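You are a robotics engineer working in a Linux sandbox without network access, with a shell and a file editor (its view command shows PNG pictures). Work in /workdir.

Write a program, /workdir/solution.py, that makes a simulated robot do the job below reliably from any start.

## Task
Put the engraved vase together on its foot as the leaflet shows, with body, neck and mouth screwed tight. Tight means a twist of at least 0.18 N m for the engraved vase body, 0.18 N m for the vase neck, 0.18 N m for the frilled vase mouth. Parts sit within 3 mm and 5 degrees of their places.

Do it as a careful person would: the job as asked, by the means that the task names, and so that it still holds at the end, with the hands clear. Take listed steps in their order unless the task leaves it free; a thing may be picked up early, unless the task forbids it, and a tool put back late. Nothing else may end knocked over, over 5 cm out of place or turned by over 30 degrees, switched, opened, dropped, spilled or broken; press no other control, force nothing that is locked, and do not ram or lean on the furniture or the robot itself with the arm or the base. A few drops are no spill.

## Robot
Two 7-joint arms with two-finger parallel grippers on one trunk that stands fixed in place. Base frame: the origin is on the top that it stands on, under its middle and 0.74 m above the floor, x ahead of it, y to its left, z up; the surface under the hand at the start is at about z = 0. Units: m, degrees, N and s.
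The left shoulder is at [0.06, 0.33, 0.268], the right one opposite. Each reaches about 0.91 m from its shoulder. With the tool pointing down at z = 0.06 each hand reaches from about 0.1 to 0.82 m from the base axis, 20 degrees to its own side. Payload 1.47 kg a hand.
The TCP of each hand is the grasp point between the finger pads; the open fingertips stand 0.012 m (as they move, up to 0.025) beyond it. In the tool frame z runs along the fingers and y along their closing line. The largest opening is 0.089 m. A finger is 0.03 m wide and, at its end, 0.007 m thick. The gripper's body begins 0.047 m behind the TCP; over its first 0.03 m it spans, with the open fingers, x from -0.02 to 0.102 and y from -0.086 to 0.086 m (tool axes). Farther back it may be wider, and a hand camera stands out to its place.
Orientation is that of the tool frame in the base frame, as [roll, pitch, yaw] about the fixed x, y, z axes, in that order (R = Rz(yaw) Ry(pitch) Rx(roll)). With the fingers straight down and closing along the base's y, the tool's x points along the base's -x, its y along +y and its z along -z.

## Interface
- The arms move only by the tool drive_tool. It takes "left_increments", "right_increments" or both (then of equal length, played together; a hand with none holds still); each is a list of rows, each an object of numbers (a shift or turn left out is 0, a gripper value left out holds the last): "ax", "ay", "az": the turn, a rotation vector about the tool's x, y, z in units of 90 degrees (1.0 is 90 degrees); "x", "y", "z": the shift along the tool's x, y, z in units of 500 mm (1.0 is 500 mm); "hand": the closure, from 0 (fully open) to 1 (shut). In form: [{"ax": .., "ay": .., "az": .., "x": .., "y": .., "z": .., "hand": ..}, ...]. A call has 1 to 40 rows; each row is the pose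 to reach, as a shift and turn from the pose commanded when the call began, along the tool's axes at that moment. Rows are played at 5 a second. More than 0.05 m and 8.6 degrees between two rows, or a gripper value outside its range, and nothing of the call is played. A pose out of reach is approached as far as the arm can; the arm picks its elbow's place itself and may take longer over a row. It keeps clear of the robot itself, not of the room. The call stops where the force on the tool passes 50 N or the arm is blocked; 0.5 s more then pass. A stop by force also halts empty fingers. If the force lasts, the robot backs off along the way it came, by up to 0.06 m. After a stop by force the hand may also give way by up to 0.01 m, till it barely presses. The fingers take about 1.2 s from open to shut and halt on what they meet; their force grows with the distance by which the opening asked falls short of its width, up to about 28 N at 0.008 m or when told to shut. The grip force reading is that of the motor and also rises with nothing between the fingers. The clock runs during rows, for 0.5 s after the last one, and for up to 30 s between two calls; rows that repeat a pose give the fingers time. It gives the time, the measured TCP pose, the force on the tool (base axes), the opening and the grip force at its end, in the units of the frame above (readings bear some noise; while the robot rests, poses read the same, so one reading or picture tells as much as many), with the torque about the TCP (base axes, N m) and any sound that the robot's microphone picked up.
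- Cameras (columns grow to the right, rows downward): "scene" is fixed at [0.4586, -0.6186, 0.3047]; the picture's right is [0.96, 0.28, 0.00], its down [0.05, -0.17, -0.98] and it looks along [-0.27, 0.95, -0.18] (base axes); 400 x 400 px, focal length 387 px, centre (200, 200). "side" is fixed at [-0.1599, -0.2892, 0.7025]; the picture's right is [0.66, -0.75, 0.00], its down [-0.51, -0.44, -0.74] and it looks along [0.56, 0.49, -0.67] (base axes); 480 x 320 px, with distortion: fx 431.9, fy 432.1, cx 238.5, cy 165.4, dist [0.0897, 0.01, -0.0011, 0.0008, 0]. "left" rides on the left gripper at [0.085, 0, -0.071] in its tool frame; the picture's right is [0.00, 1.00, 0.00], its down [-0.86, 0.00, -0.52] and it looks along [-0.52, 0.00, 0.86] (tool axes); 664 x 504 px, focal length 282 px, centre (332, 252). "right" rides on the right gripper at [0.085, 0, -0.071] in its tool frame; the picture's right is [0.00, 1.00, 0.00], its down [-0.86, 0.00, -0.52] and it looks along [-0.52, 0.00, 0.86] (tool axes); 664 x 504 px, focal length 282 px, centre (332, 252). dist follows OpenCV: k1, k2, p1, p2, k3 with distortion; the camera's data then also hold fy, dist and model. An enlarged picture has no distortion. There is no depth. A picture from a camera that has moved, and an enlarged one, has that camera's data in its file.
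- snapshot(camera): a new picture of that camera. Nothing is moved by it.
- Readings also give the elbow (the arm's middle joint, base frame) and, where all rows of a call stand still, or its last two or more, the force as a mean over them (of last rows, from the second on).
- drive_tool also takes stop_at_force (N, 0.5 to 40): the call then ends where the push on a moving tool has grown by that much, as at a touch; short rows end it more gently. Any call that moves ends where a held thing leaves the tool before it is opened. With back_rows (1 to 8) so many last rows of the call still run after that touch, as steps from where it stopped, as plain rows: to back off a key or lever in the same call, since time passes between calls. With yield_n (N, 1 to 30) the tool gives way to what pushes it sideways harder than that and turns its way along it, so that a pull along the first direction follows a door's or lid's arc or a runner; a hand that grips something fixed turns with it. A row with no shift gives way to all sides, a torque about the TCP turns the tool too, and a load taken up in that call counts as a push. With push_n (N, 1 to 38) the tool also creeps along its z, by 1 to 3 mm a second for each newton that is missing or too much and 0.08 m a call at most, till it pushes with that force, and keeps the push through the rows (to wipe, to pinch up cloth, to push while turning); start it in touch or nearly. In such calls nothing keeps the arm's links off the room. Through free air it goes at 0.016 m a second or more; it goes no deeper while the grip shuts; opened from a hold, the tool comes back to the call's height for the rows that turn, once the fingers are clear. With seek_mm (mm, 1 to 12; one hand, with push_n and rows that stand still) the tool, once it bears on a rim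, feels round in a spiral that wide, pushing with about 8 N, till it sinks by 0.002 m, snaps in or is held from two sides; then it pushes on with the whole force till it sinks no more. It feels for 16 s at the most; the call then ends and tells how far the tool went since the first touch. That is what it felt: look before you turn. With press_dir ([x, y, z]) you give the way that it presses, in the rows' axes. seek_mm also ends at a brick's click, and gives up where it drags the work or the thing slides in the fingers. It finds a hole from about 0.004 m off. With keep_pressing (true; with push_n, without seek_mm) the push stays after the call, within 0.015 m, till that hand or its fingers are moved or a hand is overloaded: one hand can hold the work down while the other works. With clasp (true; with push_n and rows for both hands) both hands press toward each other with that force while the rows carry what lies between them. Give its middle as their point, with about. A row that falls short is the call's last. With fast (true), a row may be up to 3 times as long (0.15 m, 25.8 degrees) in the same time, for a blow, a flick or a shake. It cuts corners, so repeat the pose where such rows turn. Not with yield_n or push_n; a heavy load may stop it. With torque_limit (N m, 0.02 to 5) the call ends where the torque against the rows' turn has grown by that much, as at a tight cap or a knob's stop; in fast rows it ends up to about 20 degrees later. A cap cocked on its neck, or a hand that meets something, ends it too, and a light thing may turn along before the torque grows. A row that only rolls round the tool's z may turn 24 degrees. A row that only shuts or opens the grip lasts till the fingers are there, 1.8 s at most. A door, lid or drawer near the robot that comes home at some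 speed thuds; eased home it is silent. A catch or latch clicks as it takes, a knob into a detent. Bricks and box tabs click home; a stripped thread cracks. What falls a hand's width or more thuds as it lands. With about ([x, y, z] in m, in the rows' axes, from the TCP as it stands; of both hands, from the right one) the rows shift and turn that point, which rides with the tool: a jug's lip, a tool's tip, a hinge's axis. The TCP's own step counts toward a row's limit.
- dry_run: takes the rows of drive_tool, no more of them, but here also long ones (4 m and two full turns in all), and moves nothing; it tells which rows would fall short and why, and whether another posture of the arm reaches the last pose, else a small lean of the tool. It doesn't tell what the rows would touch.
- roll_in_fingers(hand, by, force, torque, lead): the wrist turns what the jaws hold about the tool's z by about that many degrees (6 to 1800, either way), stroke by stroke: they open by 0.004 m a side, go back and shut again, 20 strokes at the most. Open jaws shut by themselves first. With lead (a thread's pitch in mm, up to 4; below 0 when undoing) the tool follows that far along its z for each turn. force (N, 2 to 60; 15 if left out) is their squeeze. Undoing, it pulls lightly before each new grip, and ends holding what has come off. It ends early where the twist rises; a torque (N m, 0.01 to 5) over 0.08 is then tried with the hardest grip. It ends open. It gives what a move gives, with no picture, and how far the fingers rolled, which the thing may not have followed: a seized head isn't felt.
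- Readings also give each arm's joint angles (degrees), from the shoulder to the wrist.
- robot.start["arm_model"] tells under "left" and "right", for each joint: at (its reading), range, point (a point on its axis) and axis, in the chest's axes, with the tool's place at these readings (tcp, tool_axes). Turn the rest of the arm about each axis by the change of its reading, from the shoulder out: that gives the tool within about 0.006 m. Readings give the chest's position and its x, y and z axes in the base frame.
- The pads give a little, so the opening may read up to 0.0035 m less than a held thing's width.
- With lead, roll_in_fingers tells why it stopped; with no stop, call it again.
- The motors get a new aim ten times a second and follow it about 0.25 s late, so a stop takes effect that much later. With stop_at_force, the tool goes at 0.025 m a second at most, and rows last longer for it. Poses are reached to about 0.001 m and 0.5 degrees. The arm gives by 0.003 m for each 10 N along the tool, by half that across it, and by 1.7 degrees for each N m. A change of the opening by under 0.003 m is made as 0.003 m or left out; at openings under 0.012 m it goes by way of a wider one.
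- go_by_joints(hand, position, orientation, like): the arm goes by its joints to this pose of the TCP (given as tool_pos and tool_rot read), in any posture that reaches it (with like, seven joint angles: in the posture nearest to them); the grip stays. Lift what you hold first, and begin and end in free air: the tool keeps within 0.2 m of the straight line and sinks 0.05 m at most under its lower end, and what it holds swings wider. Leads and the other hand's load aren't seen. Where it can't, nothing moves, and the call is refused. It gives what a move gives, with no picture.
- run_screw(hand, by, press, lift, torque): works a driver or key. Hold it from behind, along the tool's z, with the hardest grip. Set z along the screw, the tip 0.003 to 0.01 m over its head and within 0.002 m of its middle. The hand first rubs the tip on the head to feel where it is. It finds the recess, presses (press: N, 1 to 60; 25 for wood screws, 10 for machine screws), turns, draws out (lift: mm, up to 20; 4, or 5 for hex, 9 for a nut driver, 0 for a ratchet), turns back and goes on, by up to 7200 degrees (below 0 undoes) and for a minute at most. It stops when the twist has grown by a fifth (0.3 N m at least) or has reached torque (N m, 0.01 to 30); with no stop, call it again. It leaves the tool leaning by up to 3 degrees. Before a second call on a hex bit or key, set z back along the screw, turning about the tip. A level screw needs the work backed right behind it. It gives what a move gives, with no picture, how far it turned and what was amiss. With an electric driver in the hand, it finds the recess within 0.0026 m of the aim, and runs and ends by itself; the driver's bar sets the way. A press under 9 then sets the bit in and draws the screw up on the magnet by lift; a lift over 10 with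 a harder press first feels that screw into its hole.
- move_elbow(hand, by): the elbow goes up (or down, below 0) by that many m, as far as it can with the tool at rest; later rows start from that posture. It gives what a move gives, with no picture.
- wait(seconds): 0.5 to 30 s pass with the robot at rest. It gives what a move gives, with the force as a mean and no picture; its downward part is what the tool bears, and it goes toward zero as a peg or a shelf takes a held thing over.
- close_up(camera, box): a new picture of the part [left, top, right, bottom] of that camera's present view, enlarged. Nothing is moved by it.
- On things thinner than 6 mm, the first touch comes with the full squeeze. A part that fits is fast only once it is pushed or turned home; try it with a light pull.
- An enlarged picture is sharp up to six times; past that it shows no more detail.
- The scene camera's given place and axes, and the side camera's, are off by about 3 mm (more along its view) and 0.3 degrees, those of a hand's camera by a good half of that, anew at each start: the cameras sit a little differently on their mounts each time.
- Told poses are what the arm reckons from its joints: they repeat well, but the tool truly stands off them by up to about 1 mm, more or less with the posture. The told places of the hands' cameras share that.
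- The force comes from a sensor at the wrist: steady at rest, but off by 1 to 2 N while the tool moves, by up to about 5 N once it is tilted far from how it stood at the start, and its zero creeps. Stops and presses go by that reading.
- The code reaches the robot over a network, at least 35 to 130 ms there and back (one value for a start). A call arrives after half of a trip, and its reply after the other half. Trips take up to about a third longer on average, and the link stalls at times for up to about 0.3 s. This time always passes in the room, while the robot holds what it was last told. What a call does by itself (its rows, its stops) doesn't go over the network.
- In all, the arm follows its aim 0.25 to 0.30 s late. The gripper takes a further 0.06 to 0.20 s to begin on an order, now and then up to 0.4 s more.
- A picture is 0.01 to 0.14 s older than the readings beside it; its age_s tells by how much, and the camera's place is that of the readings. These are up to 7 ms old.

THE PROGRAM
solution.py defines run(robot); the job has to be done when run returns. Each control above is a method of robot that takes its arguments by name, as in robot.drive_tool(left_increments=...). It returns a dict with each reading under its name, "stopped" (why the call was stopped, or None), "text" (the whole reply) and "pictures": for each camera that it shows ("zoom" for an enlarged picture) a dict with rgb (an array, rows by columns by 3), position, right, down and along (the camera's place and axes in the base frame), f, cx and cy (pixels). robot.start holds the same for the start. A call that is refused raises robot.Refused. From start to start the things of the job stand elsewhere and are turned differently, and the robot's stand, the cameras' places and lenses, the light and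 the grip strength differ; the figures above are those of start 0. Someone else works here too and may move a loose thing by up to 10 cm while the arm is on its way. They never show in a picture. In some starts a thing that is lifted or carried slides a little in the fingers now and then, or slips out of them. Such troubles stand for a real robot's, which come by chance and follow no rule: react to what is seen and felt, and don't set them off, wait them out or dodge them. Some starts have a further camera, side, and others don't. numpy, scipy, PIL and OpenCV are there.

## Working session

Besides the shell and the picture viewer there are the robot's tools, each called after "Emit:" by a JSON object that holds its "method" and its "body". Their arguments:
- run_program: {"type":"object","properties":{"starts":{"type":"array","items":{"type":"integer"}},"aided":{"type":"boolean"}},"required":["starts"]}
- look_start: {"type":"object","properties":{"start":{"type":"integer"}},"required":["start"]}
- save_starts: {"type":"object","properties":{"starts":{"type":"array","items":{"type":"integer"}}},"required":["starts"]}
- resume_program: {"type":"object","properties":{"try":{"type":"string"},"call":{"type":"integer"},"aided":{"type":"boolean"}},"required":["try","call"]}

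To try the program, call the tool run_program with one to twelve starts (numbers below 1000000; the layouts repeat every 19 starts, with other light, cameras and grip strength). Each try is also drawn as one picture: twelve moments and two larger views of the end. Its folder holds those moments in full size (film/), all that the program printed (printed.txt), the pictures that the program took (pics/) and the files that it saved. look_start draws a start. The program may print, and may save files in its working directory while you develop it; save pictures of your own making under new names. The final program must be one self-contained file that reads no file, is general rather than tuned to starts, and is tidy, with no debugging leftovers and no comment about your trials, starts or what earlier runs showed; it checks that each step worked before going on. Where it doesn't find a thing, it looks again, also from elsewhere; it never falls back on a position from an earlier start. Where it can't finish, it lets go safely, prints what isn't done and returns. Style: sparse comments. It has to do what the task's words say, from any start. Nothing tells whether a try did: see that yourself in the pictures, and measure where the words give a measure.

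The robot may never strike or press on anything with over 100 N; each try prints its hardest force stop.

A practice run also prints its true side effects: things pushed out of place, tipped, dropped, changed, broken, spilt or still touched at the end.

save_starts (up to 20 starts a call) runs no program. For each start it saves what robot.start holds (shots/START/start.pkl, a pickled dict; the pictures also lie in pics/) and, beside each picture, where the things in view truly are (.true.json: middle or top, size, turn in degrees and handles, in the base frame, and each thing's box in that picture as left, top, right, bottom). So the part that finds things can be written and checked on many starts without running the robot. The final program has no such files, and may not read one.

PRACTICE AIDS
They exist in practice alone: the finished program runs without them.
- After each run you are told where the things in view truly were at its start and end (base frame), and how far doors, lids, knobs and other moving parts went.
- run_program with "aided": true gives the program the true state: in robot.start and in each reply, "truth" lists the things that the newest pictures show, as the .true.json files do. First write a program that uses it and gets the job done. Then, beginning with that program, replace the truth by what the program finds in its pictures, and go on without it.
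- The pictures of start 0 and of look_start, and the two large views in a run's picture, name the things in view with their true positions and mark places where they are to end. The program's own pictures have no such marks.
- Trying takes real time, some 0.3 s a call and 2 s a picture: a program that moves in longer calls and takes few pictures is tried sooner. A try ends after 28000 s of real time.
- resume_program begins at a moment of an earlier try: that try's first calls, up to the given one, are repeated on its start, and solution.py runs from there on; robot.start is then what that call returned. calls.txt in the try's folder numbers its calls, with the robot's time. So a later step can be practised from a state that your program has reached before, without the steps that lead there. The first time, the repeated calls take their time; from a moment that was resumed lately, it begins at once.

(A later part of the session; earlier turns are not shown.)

View /workdir/v/a.png

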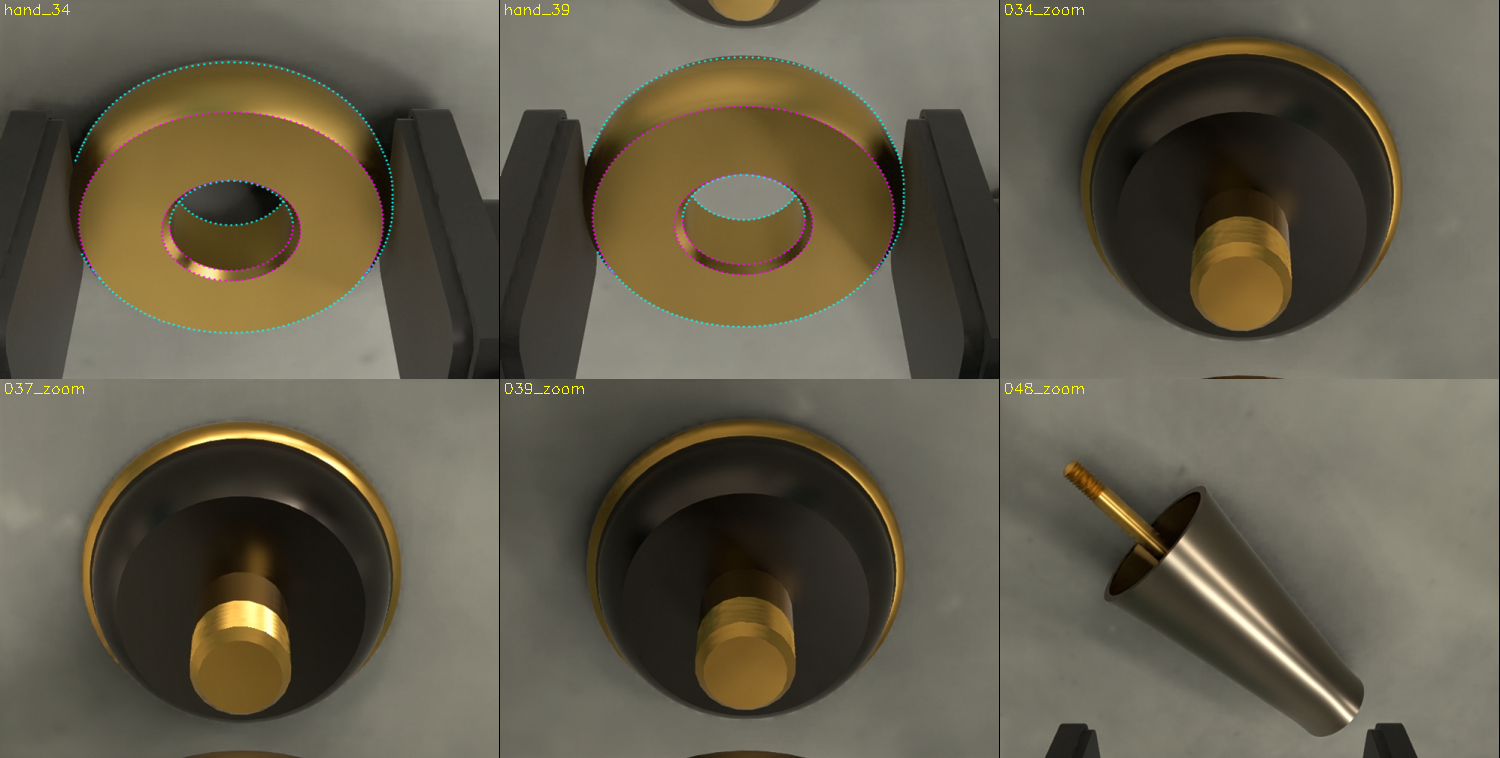

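```bash
cd /workdir && ls -la . src dev runs && cat build.sh && wc -l src/*.py dev/*.py
```

```text
.:
total 124
drwxr-xr-x  9 agent agent  4096 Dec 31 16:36 .
drwxr-xr-x 22 root  root   4096 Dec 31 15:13 ..
-rw-r--r--  1 agent agent  1340 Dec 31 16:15 base.py
-rwxr-xr-x  1 agent agent   155 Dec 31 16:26 build.sh
drwxr-xr-x  2 agent agent  4096 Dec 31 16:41 dev
-rw-r--r--  1 agent agent   767 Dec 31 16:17 grid.py
-rw-r--r--  1 agent agent   696 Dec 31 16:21 kin.py
-rw-r--r--  1 agent agent   132 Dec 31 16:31 lib.py
-rw-r--r--  1 agent agent   526 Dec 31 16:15 mont.py
drwxr-xr-x  2 agent agent  4096 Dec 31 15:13 pics
drwxr-xr-x  9 agent agent  4096 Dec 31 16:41 runs
-rw-r--r--  1 agent agent  6617 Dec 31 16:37 shape.py
drwxr-xr-x 21 agent agent  4096 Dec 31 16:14 shots
-rw-r--r--  1 agent agent 45398 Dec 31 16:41 solution.py
drwxr-xr-x  2 agent agent  4096 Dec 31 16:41 src
drwxr-xr-x  3 agent agent  4096 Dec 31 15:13 start0
-rw-r--r--  1 agent agent   551 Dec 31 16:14 tr.py
drwxr-xr-x  2 agent agent  4096 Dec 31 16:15 v

dev:
total 28
drwxr-xr-x 2 agent agent 4096 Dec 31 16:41 .
drwxr-xr-x 9 agent agent 4096 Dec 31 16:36 ..
-rw-r--r-- 1 agent agent 2203 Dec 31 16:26 e1.py
-rw-r--r-- 1 agent agent 2423 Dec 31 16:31 e2.py
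-rw-r--r-- 1 agent agent 6933 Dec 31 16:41 e3.py
-rw-r--r-- 1 agent agent 2035 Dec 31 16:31 util.py

runs:
total 36
drwxr-xr-x 9 agent agent 4096 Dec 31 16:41 .
drwxr-xr-x 9 agent agent 4096 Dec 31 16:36 ..
drwxr-xr-x 4 agent agent 4096 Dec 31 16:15 002_start0
drwxr-xr-x 4 agent agent 4096 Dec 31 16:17 003_start0
drwxr-xr-x 4 agent agent 4096 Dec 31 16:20 004_start0
drwxr-xr-x 4 agent agent 4096 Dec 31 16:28 005_start0
drwxr-xr-x 4 agent agent 4096 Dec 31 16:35 006_start1
drwxr-xr-x 4 agent agent 4096 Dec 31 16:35 006_start12
drwxr-xr-x 4 agent agent 4096 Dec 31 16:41 007_start1

src:
total 56
drwxr-xr-x 2 agent agent 4096 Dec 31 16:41 .
drwxr-xr-x 9 agent agent 4096 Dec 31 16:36 ..
-rw-r--r-- 1 agent agent 1830 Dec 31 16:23 a_geom.py
-rw-r--r-- 1 agent agent 7305 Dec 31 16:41 b_parts.py
-rw-r--r-- 1 agent agent 5529 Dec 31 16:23 c_kin.py
-rw-r--r-- 1 agent agent 9067 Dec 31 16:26 d_arm.py
-rw-r--r-- 1 agent agent 9202 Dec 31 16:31 e_view.py
-rw-r--r-- 1 agent agent 3497 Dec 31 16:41 f_eye.py
#!/bin/bash
# usage: build.sh [dev tail files]
cd /workdir; cat src/*.py "$@" > solution.py; python3 -c "import ast;ast.parse(open('solution.py').read())"
   67 src/a_geom.py
  134 src/b_parts.py
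  107 src/c_kin.py
  197 src/d_arm.py
  177 src/e_view.py
   67 src/f_eye.py
   36 dev/e1.py
   42 dev/e2.py
  116 dev/e3.py
   38 dev/util.py
  981 total
```

```bash
cd /workdir && cat src/a_geom.py src/b_parts.py src/c_kin.py
```

```text
import cv2
import numpy as np
from scipy import ndimage
from scipy.optimize import least_squares
from scipy.spatial.transform import Rotation

UP = np.array([0.0, 0.0, 1.0])
FULL = 0.0888
HANDS = ("left", "right")
OTHER = {"left": "right", "right": "left"}


# ---------------------------------------------------------------- geometry

def unit(v):
    v = np.asarray(v, float)
    return v / np.maximum(np.linalg.norm(v, axis=-1, keepdims=True), 1e-12)


def length(v):
    return float(np.linalg.norm(v))


def angle(a, b):
    return float(np.degrees(np.arccos(np.clip(unit(a) @ unit(b), -1, 1))))


def heading(degrees):
    return np.array([np.cos(np.radians(degrees)), np.sin(np.radians(degrees)), 0.0])


def bearing(v):
    return float(np.degrees(np.arctan2(v[1], v[0])))


def turn(axis, degrees):
    return Rotation.from_rotvec(unit(axis) * np.radians(degrees)).as_matrix()


def align(a, b):
    """The smallest rotation that takes direction a to b."""
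    axis = np.cross(a, b)
    return turn(axis if length(axis) > 1e-9 else frame(a)[:, 0], angle(a, b))


def frame(z, x=None):
    z = unit(z)
    x = np.eye(3)[np.argmin(np.abs(z))] if x is None else np.asarray(x, float)
    x = unit(x - z * (x @ z))
    return np.column_stack([x, np.cross(z, x), z])


def downward(yaw, tilt=0.0):
    """Tool pointing down, its camera looking towards yaw; tilt swings the fingers that way too."""
    R = frame(-UP, -heading(yaw))
    return turn(R[:, 1], -tilt) @ R


def fingertip(width):
    """How far the fingertips stand beyond the TCP at an opening."""
    return float(np.sqrt(0.055 ** 2 - (0.0355 - (FULL - width) / 2) ** 2) - 0.030)


def segment_distance(points, a, b):
    ab = b - a
    t = np.clip((points - a) @ ab / max(ab @ ab, 1e-12), 0, 1)
    return np.linalg.norm(points - a - t[..., None] * ab, axis=-1)


# ---------------------------------------------------------------- parts

class Pose:
    """The middle of a part's underside and the direction of its axis."""

    def __init__(self, p, axis=UP):
        self.p, self.axis = np.array(p, float), unit(axis)

    def at(self, height):
        return self.p + height * self.axis

    def into(self, p, R):
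        return Pose(R.T @ (self.p - p), R.T @ self.axis)

    def out_of(self, p, R):
        return Pose(p + R @ self.p, R @ self.axis)


class Part:
    """A turned part, given by its section: (radius, height) in mm, outwards from the underside."""

    CELL, BELOW = 0.00025, 200

    def __init__(self, name, section):
        self.name = name
        self.section = np.array(section, float) / 1000
        self.radius, self.height = self.section.max(0)
        run = unit(np.roll(self.section, -1, 0) - self.section)
        self.normals = np.c_[run[:, 1], -run[:, 0]]
        before = np.roll(run, 1, 0)
        self.bends = np.degrees(np.arctan2(before[:, 0] * run[:, 1] - before[:, 1] * run[:, 0], (before * run).sum(1)))
        solid = np.zeros((int(self.height / self.CELL) + 2 * self.BELOW, 320), np.uint8)
        cv2.fillPoly(solid, [np.round(16 * (self.section / self.CELL + [0, self.BELOW])).astype(np.int32)], 1, shift=4)
        self.field = (ndimage.distance_transform_edt(solid == 0) - ndimage.distance_transform_edt(solid)) * self.CELL

    def distance(self, points, pose):
        d = points - pose.p
        z = d @ pose.axis
        row, col = z / self.CELL + self.BELOW, np.sqrt(np.maximum((d * d).sum(-1) - z * z, 0)) / self.CELL
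        i, j = np.clip(row, 0, len(self.field) - 1), np.minimum(col, self.field.shape[1] - 1)
        near, beyond = self.field[np.round(i).astype(int), np.round(j).astype(int)], np.hypot(row - i, col - j)
        return near + 0.9 * beyond * self.CELL

    def balls(self, pose):
        """Balls (x, y, z, radius) that about cover the part."""
        balls = []
        for z in np.linspace(0.004, self.height - 0.004, 1 + int(np.ceil((self.height - 0.008) / 0.025))):
            r = max(0.004, self.radius_at(z) - 0.004)
            rim = frame(pose.axis) @ np.array([heading(a) for a in range(0, 360, 45)]).T
            balls += [(*point, 0.005) for point in pose.at(z) + r * rim.T]
        return np.array(balls)

    def radius_at(self, z):
        row = self.field[int(round(np.clip(z, 0.0005, self.height - 0.0005) / self.CELL)) + self.BELOW]
        return np.nonzero(row < 0)[0].max() * self.CELL

    def hides(self, pose, points, eye):
        """Which points lie behind this part as seen from eye."""
        rays = unit(eye - points)
        reach = np.hypot(self.radius, self.height / 2)
        middle = ((pose.at(self.height / 2) - points) * rays).sum(1)
        steps = middle[:, None] + np.arange(-reach, reach, 0.001)
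        inside = self.distance(points[:, None] + steps[..., None] * rays[:, None], pose) < -1.1 * self.CELL
        return (inside & (steps > 0.001)).any(1)

    def edges(self, pose, eye, spacing):
        """Points and tangents of the creases and the outline seen from eye, and which are outline."""
        R = frame(pose.axis, eye - pose.p + 1e-9)
        far, _, high = R.T @ (eye - pose.p)
        points, tangents, outline = [], [], []
        for i, (r, z) in enumerate(self.section):
            normal, last = self.normals[i], self.normals[i - 1]
            if r > 0.001:
                count = max(12, int(2 * np.pi * r / spacing))
                a = (np.arange(count) + 0.5) * 2 * np.pi / count
                front, behind = (n[0] * (far * np.cos(a) - r) + n[1] * (high - z) > 0 for n in (normal, last))
                rim = (front != behind) & (self.bends[i] > 0)
                keep = rim | (front & behind & (abs(self.bends[i]) > 35))
                a = a[keep]
                points.append(np.c_[r * np.cos(a), r * np.sin(a), np.full(len(a), z)])
                tangents.append(np.c_[-np.sin(a), np.cos(a), 0 * a])
                outline.append(rim[keep])
            step = self.section[(i + 1) % len(self.section)] - (r, z)
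            graze = (normal[0] * r + normal[1] * (z - high)) / (normal[0] * far + 1e-12)
            count = int(round(length(step) / spacing))
            if normal[0] > 0.05 and abs(graze) < 1 and count:
                along = (r, z) + ((np.arange(count) + 0.5) / count)[:, None] * step
                for side in (-1, 1):
                    out = np.array([[graze, side * np.sqrt(1 - graze ** 2), 0], UP])
                    points.append(along @ out)
                    tangents.append(np.tile(unit(step) @ out, (count, 1)))
                    outline.append(np.ones(count, bool))
        points = pose.p + np.concatenate(points) @ R.T
        seen = ~self.hides(pose, points, eye)
        return points[seen], np.concatenate(tangents)[seen] @ R.T, np.concatenate(outline)[seen]


SECTIONS = {
    "vase foot": [
        (0, 0), (27.5, 0), (28.7, 0.7), (29.1, 2.2), (28.7, 3.7), (27.1, 4.5), (26.35, 8.1), (24.55, 12.2),
        (21.35, 16.1), (7.95, 16.1), (7.95, 36), (6.5, 38), (0, 38)],
    "wide bead ring": [
        (9.55, 0), (20.85, 0), (22.5, 2.4), (23, 5.5), (22.5, 8.6), (20.85, 11), (9.55, 11), (8.55, 10), (8.55, 1)],
    "engraved vase body": [
        (9.35, 0), (17.9, 0), (18.1, 13), (20.5, 38), (23.45, 70), (28.7, 116.9), (26.7, 116.9), (20, 60),
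        (3.95, 60), (3.95, 154), (2.5, 156), (0, 156), (0, 12), (8.35, 12), (8.35, 1.1)],
    "vase shoulder": [
        (5.6, 0), (23.6, 0), (25.6, 2.8), (25.6, 5.5), (28.9, 5.5), (29.1, 9.1), (28.5, 13.65), (26.25, 18.6),
        (23.6, 22.15), (20.9, 24.8), (4.55, 24.8), (4.55, 1.1)],
    "reeded bead ring": [
        (5.55, 0), (18.1, 0), (19.5, 0.85), (19.9, 1.65), (19.9, 7.85), (19.5, 8.65), (18.1, 9.5), (5.55, 9.5),
        (4.55, 8.5), (4.55, 1)],
    "vase neck": [
        (5.35, 0), (17.45, 0), (15.9, 4.2), (14.3, 9.15), (13.15, 16.2), (12.75, 27), (3.97, 27), (3.97, 47),
        (2.5, 49), (0, 49), (0, 10), (4.3, 10), (4.3, 1.05)],
    "small bead ring": [
        (5.55, 0), (14.35, 0), (16.05, 2.6), (16.5, 5.5), (16.05, 8.4), (14.35, 11), (5.55, 11), (4.55, 10), (4.55, 1)],
    "frilled vase mouth": [
        (5.35, 0), (12.55, 0), (12.15, 9.6), (13.5, 19.9), (15.8, 26.7), (18.85, 31.75), (23.55, 36.1), (29.2, 39),
        (29.1, 40), (22.8, 37.4), (18.2, 32.9), (14.7, 27.7), (12.3, 18.9), (0, 18.9), (0, 12), (4.3, 12), (4.3, 1.05)],
}
PARTS = [Part(name, section) for name, section in SECTIONS.items()]
FOOT, WIDE, BODY, SHOULDER, REEDED, NECK, SMALL, MOUTH = PARTS

# Height of each part's underside in the finished vase, and of the stud's tip that it goes onto.
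SEAT = dict(zip(PARTS, np.cumsum([0, 16.1, 11, 111.4, 24.8, 9.5, 27, 11]) / 1000))
CARRIER = {WIDE: FOOT, BODY: FOOT, SHOULDER: BODY, REEDED: BODY, NECK: BODY, SMALL: NECK, MOUTH: NECK}
TIP = {part: SEAT[carrier] + carrier.height for part, carrier in CARRIER.items()}
PITCH = {BODY: 0.0015, NECK: 0.00125, MOUTH: 0.00125}
# Taken from above: the fingertips' height over the part's underside, and its width there.
TOP_GRIP = {FOOT: (0.020, 0.0159), WIDE: (0.002, 0.046), BODY: (0.097, 0.0574), SHOULDER: (0.0065, 0.0582),
            REEDED: (0.002, 0.0398), NECK: (0.014, 0.0267), SMALL: (0.0022, 0.033), MOUTH: (0.026, 0.0584)}


# ---------------------------------------------------------------- kinematics

def hand_balls(width):
    """Balls (x, y, z, radius) in the tool frame that cover the gripper at an opening."""
    tip = fingertip(width)
    balls = []
    for side in (-1, 1):
        for x in (-0.011, 0.0, 0.011):
            balls += [(x, side * (width / 2 + 0.004), tip - dz, 0.005) for dz in (0.004, 0.016, 0.030)]
        balls += [(0, side * (width / 2 + 0.009), tip - dz, 0.009) for dz in (0.016, 0.030)]
        balls += [(0, side * (width / 2 + 0.012), tip - 0.045, 0.013),
                  (0, side * (width / 2 + 0.030), tip - 0.072, 0.016),
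                  (0, side * 0.028, -0.070, 0.029), (0, side * 0.02, -0.115, 0.037)]
    balls += [(0, 0, -0.070, 0.027), (0, 0, -0.160, 0.045), (-0.042, 0, -0.100, 0.028),
              (0.085, 0, -0.077, 0.022), (0.055, 0, -0.100, 0.013)]
    return np.array(balls)


class Chain:
    """One arm's joints, for batches of postures (radians)."""

    def __init__(self, model, chest):
        self.zero = np.radians(model["at"])
        self.limits = np.radians(model["range"])
        self.points = np.array(model["point"]) + chest
        self.axes = unit(model["axis"])
        self.tcp = np.array(model["tcp"]) + chest
        self.tool = Rotation.from_matrix(np.array(model["tool_axes"]).T).as_matrix()
        self.shoulder = self.points[0]
        self.sense = float(np.sign(self.axes[0, 2]))
        self.skew = np.array([np.cross(np.eye(3), a) for a in self.axes])

    def forward(self, q):
        q = np.atleast_2d(q)
        R, t = np.tile(np.eye(3), (len(q), 1, 1)), np.zeros((len(q), 3))
        points, axes = [], []
        for i, K in enumerate(self.skew):
            points.append(R @ self.points[i] + t)
            axes.append(R @ self.axes[i])
            a = (q[:, i] - self.zero[i])[:, None, None]
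            R = R @ (np.eye(3) + np.sin(a) * K + (1 - np.cos(a)) * (K @ K))
            t = points[-1] - R @ self.points[i]
        return R @ self.tcp + t, R @ self.tool, np.stack(points, 1), np.stack(axes, 1)

    def jacobian(self, q):
        p, R, points, axes = self.forward(q)
        J = np.concatenate([np.cross(axes, p[:, None] - points), 0.3 * axes], 2)
        return p, R, J.transpose(0, 2, 1)

    def solve(self, p, R, q, rounds=30):
        """The postures next to q that reach the poses, and which of them do."""
        q = np.array(np.atleast_2d(q))
        for _ in range(rounds):
            at, turned, J = self.jacobian(q)
            twist = Rotation.from_matrix(R @ turned.transpose(0, 2, 1)).as_rotvec()
            error = np.concatenate([p - at, 0.3 * twist], 1)
            miss = np.linalg.norm(error, axis=1)
            if miss.max() < 2e-5:
                break
            damping = (1e-5 + 0.02 * miss ** 2)[:, None, None] * np.eye(6)
            step = (J.transpose(0, 2, 1) @ np.linalg.solve(J @ J.transpose(0, 2, 1) + damping,
                                                           error[..., None]))[..., 0]
            q += step / np.maximum(1, np.abs(step).max(1, keepdims=True) / 0.5)
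            q = np.clip(q, self.limits[:, 0] + 0.02, self.limits[:, 1] - 0.02)
        return q, miss < 3e-4

    def seeds(self, p, R):
        """Plain elbow-up postures to start the search for a pose from."""
        wrist = p - 0.25 * R[:, 2] - self.shoulder
        swing = np.arctan2(wrist[1], wrist[0])
        out = []
        for elbow in (0.0, -0.6, 0.6, -1.2, 1.2):
            q = np.array([self.sense * swing - 0.7 * elbow, -0.1, elbow, 2.2, 0.0, 1.0, 0.0])
            if np.hypot(*wrist[:2]) < 0.25:
                q[1] = -0.7
            spin = np.arange(-2.5, 2.6, 0.5)
            options = np.array([np.r_[q[:4], roll, bend, last] for roll in (-1.2, 0.0, 1.2)
                                for bend in (0.4, 1.0, 1.6) for last in spin])
            fit = np.einsum("nij,ij->n", self.forward(options)[1], R) - 0.2 * np.abs(options[:, 4])
            out.append(options[np.argmax(fit)])
        return np.array(out)

    def room(self, q):
        """Angle left to the nearest joint limit."""
        return np.minimum(q - self.limits[:, 0], self.limits[:, 1] - q).min(-1)

    def strain(self, q):
        """How awkward the postures are."""
        q = np.atleast_2d(q)
        spare = np.minimum(q - self.limits[:, 0], self.limits[:, 1] - q)
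        least = np.linalg.svd(self.jacobian(q)[2], compute_uv=False)[:, -1]
        return (6 * (np.maximum(0, 0.5 - spare) ** 2).sum(1) + 0.25 * q[:, 2] ** 2 + 0.1 * q[:, 4] ** 2
                + 0.02 * q[:, 6] ** 2 + 20 * np.maximum(0, 0.1 - least))

    def balls(self, q, tool_balls):
        """Centres (posture, ball, 3) and radii: upper arm 0-3, forearm 4-8, wrist 9-11, then the hand."""
        p, R, points, axes = self.forward(q)
        shoulder, upper, elbow, wrist = points[:, 1], points[:, 2], points[:, 3], points[:, 4]
        fore = unit(axes[:, 4] * np.einsum("ni,ni->n", axes[:, 4], wrist - elbow)[:, None])
        centres = [shoulder + t * (upper - shoulder) for t in (0.0, 0.33, 0.66)] + [elbow]
        centres += [wrist - d * fore for d in (0.30, 0.23, 0.16, 0.08, 0.0)]
        centres += [points[:, 6] - d * R[:, :, 2] for d in (0.10, 0.055)] + [(wrist + points[:, 6]) / 2]
        radii = [0.085, 0.075, 0.065, 0.09, 0.075, 0.055, 0.06, 0.07, 0.075, 0.052, 0.047, 0.055]
        hand = p[:, None] + np.einsum("nij,bj->nbi", R, tool_balls[:, :3])
        return np.concatenate([np.stack(centres, 1), hand], 1), np.r_[radii, tool_balls[:, 3]]
```

```bash
cd /workdir && cat src/d_arm.py
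```

```text
# ---------------------------------------------------------------- room and arms

class Trouble(Exception):
    """A step that did not work out."""


class Room:
    """What the arms have to keep clear of."""

    STAND = [((0, 0, 0), (0, 0, 0.05), 0.058), ((0.05, 0, 0.098), (-0.11, 0, 0.098), 0.032),
             ((-0.01, 0, 0.1), (-0.17, 0, 0.75), 0.028)]

    def __init__(self):
        self.poses = {}
        self.posts = []
        self.leaflet = (np.array([0.48, 0.1, 0.0]), heading(0), 0.5)

    def leaflet_distance(self, points):
        edge, back, half = self.leaflet
        d = points - edge
        slope = 0.85 * (d @ back) - 0.52 * d[..., 2]
        out = np.stack([-slope, np.abs(d @ np.cross(UP, back)) - half, d[..., 2] - 0.27, -(d @ back)], -1)
        return np.maximum(out.max(-1), np.linalg.norm(np.maximum(out[..., :3], 0), axis=-1) * 0.8 + np.minimum(out.max(-1), 0))

    def distance(self, points, skip=()):
        """Distance to everything but the table and the arms."""
        d = np.minimum(self.leaflet_distance(points), 0.76 - points[..., 0])
        for a, b, r in self.STAND + self.posts:
            d = np.minimum(d, segment_distance(points, np.array(a, float), np.array(b, float)) - r)
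        for part, pose in self.poses.items():
            if part not in skip:
                d = np.minimum(d, part.distance(points, pose))
        return d


class Arm:
    def __init__(self, cell, name):
        self.cell, self.name = cell, name
        start = cell.robot.start
        self.chain = Chain(start["arm_model"][name], np.array(start["chest position"]))
        self.base = self.chain.shoulder * [1, 1, 0]
        self.held = None
        self.in_hand = None

    def read(self, key):
        return self.cell.state[f"{self.name}_{key}"]

    @property
    def other(self):
        return self.cell.arms[OTHER[self.name]]

    @property
    def q(self):
        return np.radians(self.read("joint angles"))

    @property
    def p(self):
        return np.array(self.read("tool_pos"))

    @property
    def R(self):
        return Rotation.from_euler("xyz", self.read("tool_rot"), degrees=True).as_matrix()

    @property
    def width(self):
        return self.read("grip_width")

    def tool_balls(self, width=None):
        balls = hand_balls(self.width if width is None else width)
        return np.vstack([balls, self.held.balls(self.in_hand)]) if self.held else balls

    def clearance(self, q, tool=None, skip=(), table=True, other=True):
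        """The least gap, for each posture, to the room, the other arm and the arm itself."""
        centres, radii = self.chain.balls(q, self.tool_balls() if tool is None else tool)
        gap = self.cell.room.distance(centres, skip) - radii
        gap = np.minimum(gap, centres[..., 2] - radii + (0 if table else 0.03) * (radii < 0.01))
        for arm, first, radius in ((self, 7, 0.046), (self.other, 0, 0.048)):
            part = centres[:, first:]
            column = np.minimum(segment_distance(part, arm.base, arm.base + 0.25 * UP) - radius,
                                np.hypot(np.maximum(np.linalg.norm(part[..., :2] - arm.base[:2], axis=-1) - 0.064, 0),
                                         np.maximum(part[..., 2] - 0.012, 0)))
            gap[:, first:] = np.minimum(gap[:, first:], column - radii[first:])
        gap = gap.min(1)
        for near, far, slack in ((slice(0, 3), slice(9, None), 0.03), (slice(4, 8), slice(12, None), 0.025)):
            apart = np.linalg.norm(centres[:, near, None] - centres[:, None, far], axis=-1)
            gap = np.minimum(gap, (apart - radii[near, None] - radii[far]).min((1, 2)) + slack)
        theirs, their_radii = self.other.chain.balls(self.other.q, self.other.tool_balls())
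        count = None if other else 1
        apart = np.linalg.norm(centres[:, :, None] - theirs[0, :count], axis=-1)
        return np.minimum(gap, (apart - radii[:, None] - their_radii[:count]).min((1, 2)))

    def postures(self, p, R):
        q, ok = self.chain.solve(p, R, self.chain.seeds(p, R))
        return q[ok]

    def track(self, q, poses):
        """Follows poses from the postures q, as drive_tool would. Gives all postures met and who got through."""
        trail, alive = [], np.ones(len(q), bool)
        for p, R in poses:
            moved, ok = self.chain.solve(p, R, q, 10)
            alive &= ok & (np.abs(moved - q).max(1) < 0.6) & (self.chain.room(moved) > 0.04)
            q = moved
            trail.append(q)
        return np.stack(trail, 1), alive

    def route(self, goal):
        """Joint-space corners of a clear way to the goal."""
        start = self.q
        ends = self.clearance(np.array([start, goal]))

        def clear(a, b):
            qs = np.linspace(a, b, 2 + int(np.abs(b - a).max() / 0.04))
            need = np.minimum(0.03, np.minimum(ends[0] - 0.002 + 0.04 * np.abs(qs - start).max(1),
                                               ends[1] - 0.002 + 0.04 * np.abs(qs - goal).max(1)))
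            return bool((self.clearance(qs) >= need).all())

        if clear(start, goal):
            return [goal]
        random = np.random.default_rng(int(1000 * self.cell.state["time"]))
        trees = [[[start]], [[goal]]]
        for i in range(600):
            mine, theirs = trees[i % 2], trees[1 - i % 2]
            aim = start + random.random() * (goal - start) + random.normal(0, 0.2 + i / 600, 7)
            aim = np.clip(aim, self.chain.limits[:, 0] + 0.06, self.chain.limits[:, 1] - 0.06)
            branch = min(mine, key=lambda b: length(b[-1] - aim))
            aim = branch[-1] + (aim - branch[-1]) * min(1, 0.9 / length(aim - branch[-1]))
            if not clear(branch[-1], aim):
                continue
            mine.append(branch + [aim])
            facing = min(theirs, key=lambda b: length(b[-1] - aim))
            if clear(aim, facing[-1]):
                way = (mine[-1] + facing[::-1])[::1 if i % 2 == 0 else -1]
                corners, k = [], 0
                while k < len(way) - 1:
                    k = next(j for j in range(len(way) - 1, k, -1) if j == k + 1 or clear(way[k], way[j]))
                    corners.append(way[k])
                return corners
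        raise Trouble(f"no clear way for the {self.name} arm")

    def travel(self, goal):
        """Goes by the joints to a posture, in legs short enough to be run as planned."""
        for corner in self.route(goal):
            start = self.q
            for legs in range(1, 9):
                p = self.chain.forward(np.linspace(start, corner, 6 * legs + 1))[0]
                runs = [p[6 * i:6 * i + 7] for i in range(legs)]
                if all(segment_distance(run, run[0], run[-1]).max() < 0.07
                       and run[:, 2].min() > min(run[0, 2], run[-1, 2]) - 0.02 for run in runs):
                    break
            for q in np.linspace(start, corner, legs + 1)[1:]:
                if np.abs(q - self.q).max() < 0.002:
                    continue
                p, R = (v[0] for v in self.chain.forward(q)[:2])
                self.cell.call("go_by_joints", hand=self.name, position=p.tolist(), like=np.degrees(q).tolist(),
                               orientation=Rotation.from_matrix(R).as_euler("xyz", degrees=True).tolist())
                if length(self.p - p) > 0.01:
                    raise Trouble(f"the {self.name} arm stopped on its way: {self.cell.state['stopped']}")

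    def rows(self, shift, spin=(0, 0, 0), step=0.03, swing=7.0, width=None):
        """Rows for a straight shift (m) and turn (degrees) in the tool's axes."""
        n = int(np.clip(np.ceil(max(length(shift) / step, length(spin) / swing)), 1, 40))
        move = np.r_[np.asarray(shift) / 0.5, np.asarray(spin) / 90]
        rows = [dict(zip(("x", "y", "z", "ax", "ay", "az"), (move * (i + 1) / n).tolist())) for i in range(n)]
        if width is not None:
            for row in rows:
                row["hand"] = float(np.clip(1 - width / FULL, 0, 1))
        return rows

    def drive(self, rows, **options):
        return self.cell.call("drive_tool", **{f"{self.name}_increments": rows}, **options)

    def line(self, p, R=None, step=0.03, width=None, **options):
        spin = np.zeros(3) if R is None else Rotation.from_matrix(self.R.T @ R).as_rotvec(degrees=True)
        return self.drive(self.rows(self.R.T @ (p - self.p), spin, step, width=width), **options)

    def jaws(self, width):
        self.drive(self.rows((0, 0, 0), width=width))
        return self.width


class Cell:
    """The robot, its latest readings and what is known of the room."""

    def __init__(self, robot):
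        self.robot, self.state = robot, dict(robot.start)
        self.room = Room()
        self.arms = {name: Arm(self, name) for name in HANDS}

    def call(self, control, **arguments):
        try:
            reply = getattr(self.robot, control)(**arguments)
        except self.robot.Refused as refusal:
            raise Trouble(f"{control} was refused: {refusal}") from None
        self.state.update(reply)
        return reply
```

```bash
cd /workdir && cat src/e_view.py src/f_eye.py
```

```text
# ---------------------------------------------------------------- pictures

class View:
    """A picture with its camera; for a hand's camera also the tool's pose and opening."""

    def __init__(self, picture, tool=None, width=FULL, mount=np.zeros(6)):
        self.rgb = picture["rgb"]
        self.image = 255 * (self.rgb.astype(np.float32) / 255) ** 0.75
        self.size = np.array(self.rgb.shape[1::-1])
        self.f, self.centre = picture["f"], np.array([picture["cx"], picture["cy"]]) - 0.5
        axes = np.array([picture["right"], picture["down"], picture["along"]]).T
        self.told = np.array(picture["position"]), Rotation.from_matrix(axes).as_matrix()
        self.tool, self.width = tool, width
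        self.remount(mount)

    def remount(self, mount):
        """Applies the measured shift and turn of the camera on its mount."""
        self.eye = self.told[0] + self.told[1] @ mount[:3]
        self.R = self.told[1] @ Rotation.from_rotvec(mount[3:]).as_matrix()

    def project(self, points):
        d = (points - self.eye) @ self.R
        return self.centre + self.f * d[..., :2] / np.maximum(d[..., 2:], 1e-3)

    def rays(self, pixels):
        d = (np.asarray(pixels, float) - self.centre) / self.f
        return unit(np.concatenate([d, np.ones_like(d[..., :1])], -1) @ self.R.T)

    def on_level(self, pixels, height):
        rays = self.rays(pixels)
        return self.eye + rays * (height - self.eye[2]) / np.minimum(rays[..., 2:], -1e-3)

    def scale(self, point):
        """Pixels a metre at a point."""
        return self.f / max((point - self.eye) @ self.R[:, 2], 1e-3)

    def inside(self, pixels, border=2):
        return ((pixels >= border) & (pixels <= self.size - 1 - border)).all(-1)

    def sample(self, pixels):
        pixels = pixels.astype(np.float32)
        return cv2.remap(self.image, pixels[..., 0], pixels[..., 1], cv2.INTER_LINEAR, borderMode=cv2.BORDER_REPLICATE)

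    def behind_hand(self, points, margin=0.0015):
        """Which points the camera's own gripper hides."""
        hidden = np.zeros(points.shape[:-1], bool)
        if self.tool is None:
            return hidden
        p, R = self.tool
        eye, ray = (self.eye - p) @ R, (points - self.eye) @ R + 1e-12
        half, tip = self.width / 2, fingertip(self.width)
        boxes = [((-0.03, -0.055, -0.2), (0.022, 0.055, -0.047))]
        for s in (-1, 1):
            boxes += [((-0.016, s * (half + 0.001), tip - 0.04), (0.016, s * (half + 0.008), tip)),
                      ((-0.009, s * (half + 0.001), tip - 0.055), (0.009, s * (half + 0.019), tip - 0.008)),
                      ((-0.010, s * min(half, 0.008), -0.06), (0.010, s * (half + 0.045), tip - 0.052))]
        for a, b in boxes:
            near, far = (np.minimum(a, b) - margin - eye) / ray, (np.maximum(a, b) + margin - eye) / ray
            enter, leave = np.minimum(near, far).max(-1), np.maximum(near, far).min(-1)
            hidden |= (enter < leave) & (enter < 1) & (leave > 0)
        return hidden


class Trace:
    """A part's edges as a view should show them at a pose, and where the picture has them."""

    def __init__(self, view, part, pose, screens=()):
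        self.view, self.scale = view, view.scale(pose.at(part.height / 2))
        points, tangents, outline = part.edges(pose, view.eye, max(0.0008, 2.5 / self.scale))
        pixels = view.project(points)
        keep = view.inside(pixels, 4) & ~view.behind_hand(points) & (points[:, 2] > -0.003)
        for other, its_pose in screens:
            keep &= ~other.hides(its_pose, points, view.eye)
        self.share = keep.mean() if len(keep) else 0.0
        self.points, self.pixels, self.outline = points[keep], pixels[keep], outline[keep]
        self.along = unit(view.project(self.points + 1e-4 * tangents[keep]) - self.pixels)
        self.normals = self.along[:, ::-1] * [1, -1]
        self.pose = pose

    def strengths(self, reach):
        """Sharp contrast across each edge point, for offsets of -reach to reach pixels."""
        offsets = np.arange(-reach - 4, reach + 4.5, 0.5)
        across = self.pixels[:, None] + offsets[:, None] * self.normals[:, None]
        spread = (-2, -1, 0, 1, 2) if self.scale > 2500 else (-1, 0, 1)
        colours = np.mean([self.view.sample(across + k * self.along[:, None]) for k in spread], 0)
        slope = np.linalg.norm(ndimage.gaussian_filter1d(colours, 1.6, axis=1, order=1), axis=-1) * 2
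        flank = np.minimum(slope[:, :-16], slope[:, 16:])
        return offsets[8:-8], np.maximum(slope[:, 8:-8] - 0.7 * flank, 0), slope[:, 8:-8]

    def snap(self, reach):
        """Finds the picture's edge next to each point, within reach (m)."""
        reach = int(np.clip(np.ceil(reach * self.scale), 2, 60))
        offsets, sharp, slope = self.strengths(reach)
        peak = np.zeros_like(sharp, bool)
        peak[:, 1:-1] = (slope[:, 1:-1] >= slope[:, :-2]) & (slope[:, 1:-1] > slope[:, 2:])
        merit = peak * sharp / (sharp + 8) * np.exp(-(offsets / reach) ** 2)
        rows, best = np.arange(len(merit)), np.clip(merit.argmax(1), 1, len(offsets) - 2)
        a, b, c = (slope[rows, best + k] for k in (-1, 0, 1))
        self.offsets = offsets[best] + 0.25 * np.clip((a - c) / np.minimum(a - 2 * b + c, -1e-6), -1, 1)
        contrast = sharp[rows, best] * peak[rows, best]
        self.weights = contrast ** 2 / (contrast ** 2 + 16)
        self.noise = np.hypot(0.35, 0.00008 * self.scale)
        return self

    def misses(self, pose):
        """How far the edges would lie from the picture's at another pose, in units of their noise."""
        points = pose.p + (self.points - self.pose.p) @ align(self.pose.axis, pose.axis).T
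        return (((self.view.project(points) - self.pixels) * self.normals).sum(1) - self.offsets) / self.noise

    def support(self):
        """The share of the edges that the picture bears out."""
        if len(self.points) < 8:
            return 0.0
        self.snap(0.001)
        agree = self.weights * np.exp(-(self.offsets / (2.5 * self.noise)) ** 2)
        return float(np.average(agree, weights=np.where(self.outline, 1.0, 0.4)))


def nudged(pose, change):
    return Pose(pose.p + change[:3], pose.axis + frame(pose.axis)[:, :2] @ change[3:5])


def descend(residuals, steps, rounds=3):
    """Gauss-Newton from zero. residuals(x) gives edge misses, their weights and prior terms."""
    x = np.zeros(len(steps))
    for _ in range(rounds):
        misses, weights, prior = residuals(x)
        spread = max(1.5, 2 * np.median(np.abs(misses[weights > 0.3]))) if (weights > 0.3).any() else 1.5
        w = np.r_[np.sqrt(weights / (1 + (misses / spread) ** 2) ** 2 / 8), np.ones(len(prior))]
        now = np.r_[misses, prior]
        J = np.column_stack([np.concatenate(residuals(x + d)[::2]) - now for d in np.diag(steps)]) * w[:, None]
        x -= steps * np.linalg.solve(J.T @ J + 1e-6 * np.eye(len(x)), J.T @ (w * now))
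    return x


def slide(view, part, pose, reach, screens=()):
    """The shift in the picture (pixels), within reach (m), that best lays the edges on the picture's."""
    trace = Trace(view, part, pose, screens)
    if len(trace.points) < 8:
        return np.zeros(2)
    shrink = min(1.0, 2200 / trace.scale)
    small = cv2.GaussianBlur(cv2.resize(view.image, None, fx=shrink, fy=shrink, interpolation=cv2.INTER_AREA), (0, 0), 0.7)
    n = int(np.ceil(reach * trace.scale * shrink))
    gx, gy = (np.pad(cv2.Sobel(small, cv2.CV_32F, *d) / 8, ((n + 1, n + 1), (n + 1, n + 1), (0, 0))) for d in ((1, 0), (0, 1)))
    xx, xy, yy = (gx * gx).sum(2), (gx * gy).sum(2), (gy * gy).sum(2)
    total = np.zeros((2 * n + 1, 2 * n + 1))
    spots = np.round((trace.pixels + 0.5) * shrink - 0.5).astype(int) + 1
    for (u, v), (a, b), outline in zip(spots, trace.normals, trace.outline):
        window = np.s_[v:v + 2 * n + 1, u:u + 2 * n + 1]
        across = a * a * xx[window] + 2 * a * b * xy[window] + b * b * yy[window]
        whole = xx[window] + yy[window]
        total += (1.0 if outline else 0.5) * np.maximum(5 * across - 4 * whole, 0) / (whole + 30)
    v, u = np.unravel_index(total.argmax(), total.shape)
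    return np.array([u - n, v - n]) / shrink


def fit(views, part, pose, prior, reach=0.002, screens=()):
    """Lays a part's edges on the pictures. Gives its pose and the share of edges borne out."""
    for share in (1.0, 0.7, 0.5, 0.3, 0.2, 0.2):
        traces = [t for t in (Trace(v, part, pose, screens) for v in views) if len(t.points) >= 8]
        if not traces:
            return pose, 0.0
        weights = np.concatenate([t.snap(max(0.0005, reach * share)).weights for t in traces])

        def residuals(x):
            moved = nudged(pose, x)
            return np.concatenate([t.misses(moved) for t in traces]), weights, prior(moved)

        pose = nudged(pose, descend(residuals, np.array([1e-4] * 3 + [2e-3] * 2)))
    return pose, float(np.mean([Trace(v, part, pose, screens).support() for v in views]))


def near(pose, shift, tilt):
    """A prior that keeps a fit near a pose: shift in m for each axis, tilt in degrees."""
    return lambda new: np.r_[(new.p - pose.p) / shift, (new.axis - pose.axis) / np.radians(tilt)]


class Eye:
    """A hand's camera."""

    def __init__(self, arm):
        self.arm = arm
        view = View(arm.cell.robot.start["pictures"][arm.name])
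        self.f, self.centre, self.size = view.f, view.centre, view.size
        self.offset, self.axes = arm.R.T @ (view.eye - arm.p), arm.R.T @ view.R
        self.mount = np.zeros(6)
        self.calibrated = False

    def view(self, picture):
        view = View(picture, None, self.arm.width, self.mount)
        R = view.told[1] @ self.axes.T
        view.tool = view.told[0] - R @ self.offset, R
        return view

    def whole(self):
        return self.view(self.arm.cell.call("snapshot", camera=self.arm.name)["pictures"][self.arm.name])

    def close(self, points, margin):
        """An enlarged picture of the points and of margin (m) around them."""
        d = ((np.atleast_2d(points) - self.arm.p) @ self.arm.R - self.offset) @ self.axes - self.mount[:3]
        depth = np.maximum(d[:, 2:], 0.03)
        pixels, extra = self.centre + self.f * d[:, :2] / depth, self.f * margin / depth
        low, high = (pixels - extra).min(0), (pixels + extra).max(0)
        half = self.size / 2 * np.clip(((high - low) / self.size).max(), 1 / 6, 0.98)
        middle = np.clip((low + high) / 2, half, self.size - half)
        box = [int(round(v)) for v in (*(middle - half), *(middle + half))]
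        return self.view(self.arm.cell.call("close_up", camera=self.arm.name, box=box)["pictures"]["zoom"])

    def at(self, part, pose, margin=0.008):
        rim = frame(pose.axis)[:, :2] @ np.array([heading(a)[:2] for a in range(0, 360, 45)]).T
        return self.close(np.concatenate([pose.at(z) + r * rim.T for r, z in part.section]), margin)

    def calibrate(self, rounds, part, pose):
        """Finds the camera's true seat from rounds of pictures of a standing part; within a round only the wrist turned."""
        views = [view for group in rounds for view in group]
        owner = [i for i, group in enumerate(rounds) for _ in group]
        shifts = []
        for view in views:
            shift = slide(view, part, pose, 0.007)
            shifts.append(view.R[:, :2] @ shift / view.scale(pose.at(part.height / 2)))
        seen = [fit([view], part, Pose(pose.p + shift), near(Pose(pose.p + shift), 0.003, 0.2))
                for view, shift in zip(views, shifts)]
        if min(score for _, score in seen) < 0.35:
            return False
        traces = [Trace(view, part, found).snap(0.0005) for view, (found, _) in zip(views, seen)]
        weights = np.concatenate([trace.weights for trace in traces])

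        def residuals(x):
            places = pose.p * [1, 1, 0] + x[6:].reshape(-1, 3)
            for view in views:
                view.remount(x[:6])
            misses = [trace.misses(Pose(places[i])) for trace, i in zip(traces, owner)]
            prior = np.r_[x[:3] / 0.002, x[3:6] / 0.003, places[:, 2] / 0.0005, np.diff(places, axis=0).ravel() / 0.0003]
            return np.concatenate(misses), weights, prior

        x = descend(residuals, np.r_[[1e-4] * 3, [5e-4] * 3, [1e-4] * 3 * len(rounds)], 8)
        misses = residuals(x)[0]
        self.calibrated = bool(np.median(np.abs(misses[weights > 0.5])) < 2 and length(x[:3]) < 0.008)
        print("calib", self.arm.name, x[:3] * 1000, np.degrees(x[3:6]), x[6:] * 1000, np.median(np.abs(misses[weights > 0.5])), [round(s, 2) for _, s in seen])
        if self.calibrated:
            self.mount = x[:6]
        return self.calibrated
```

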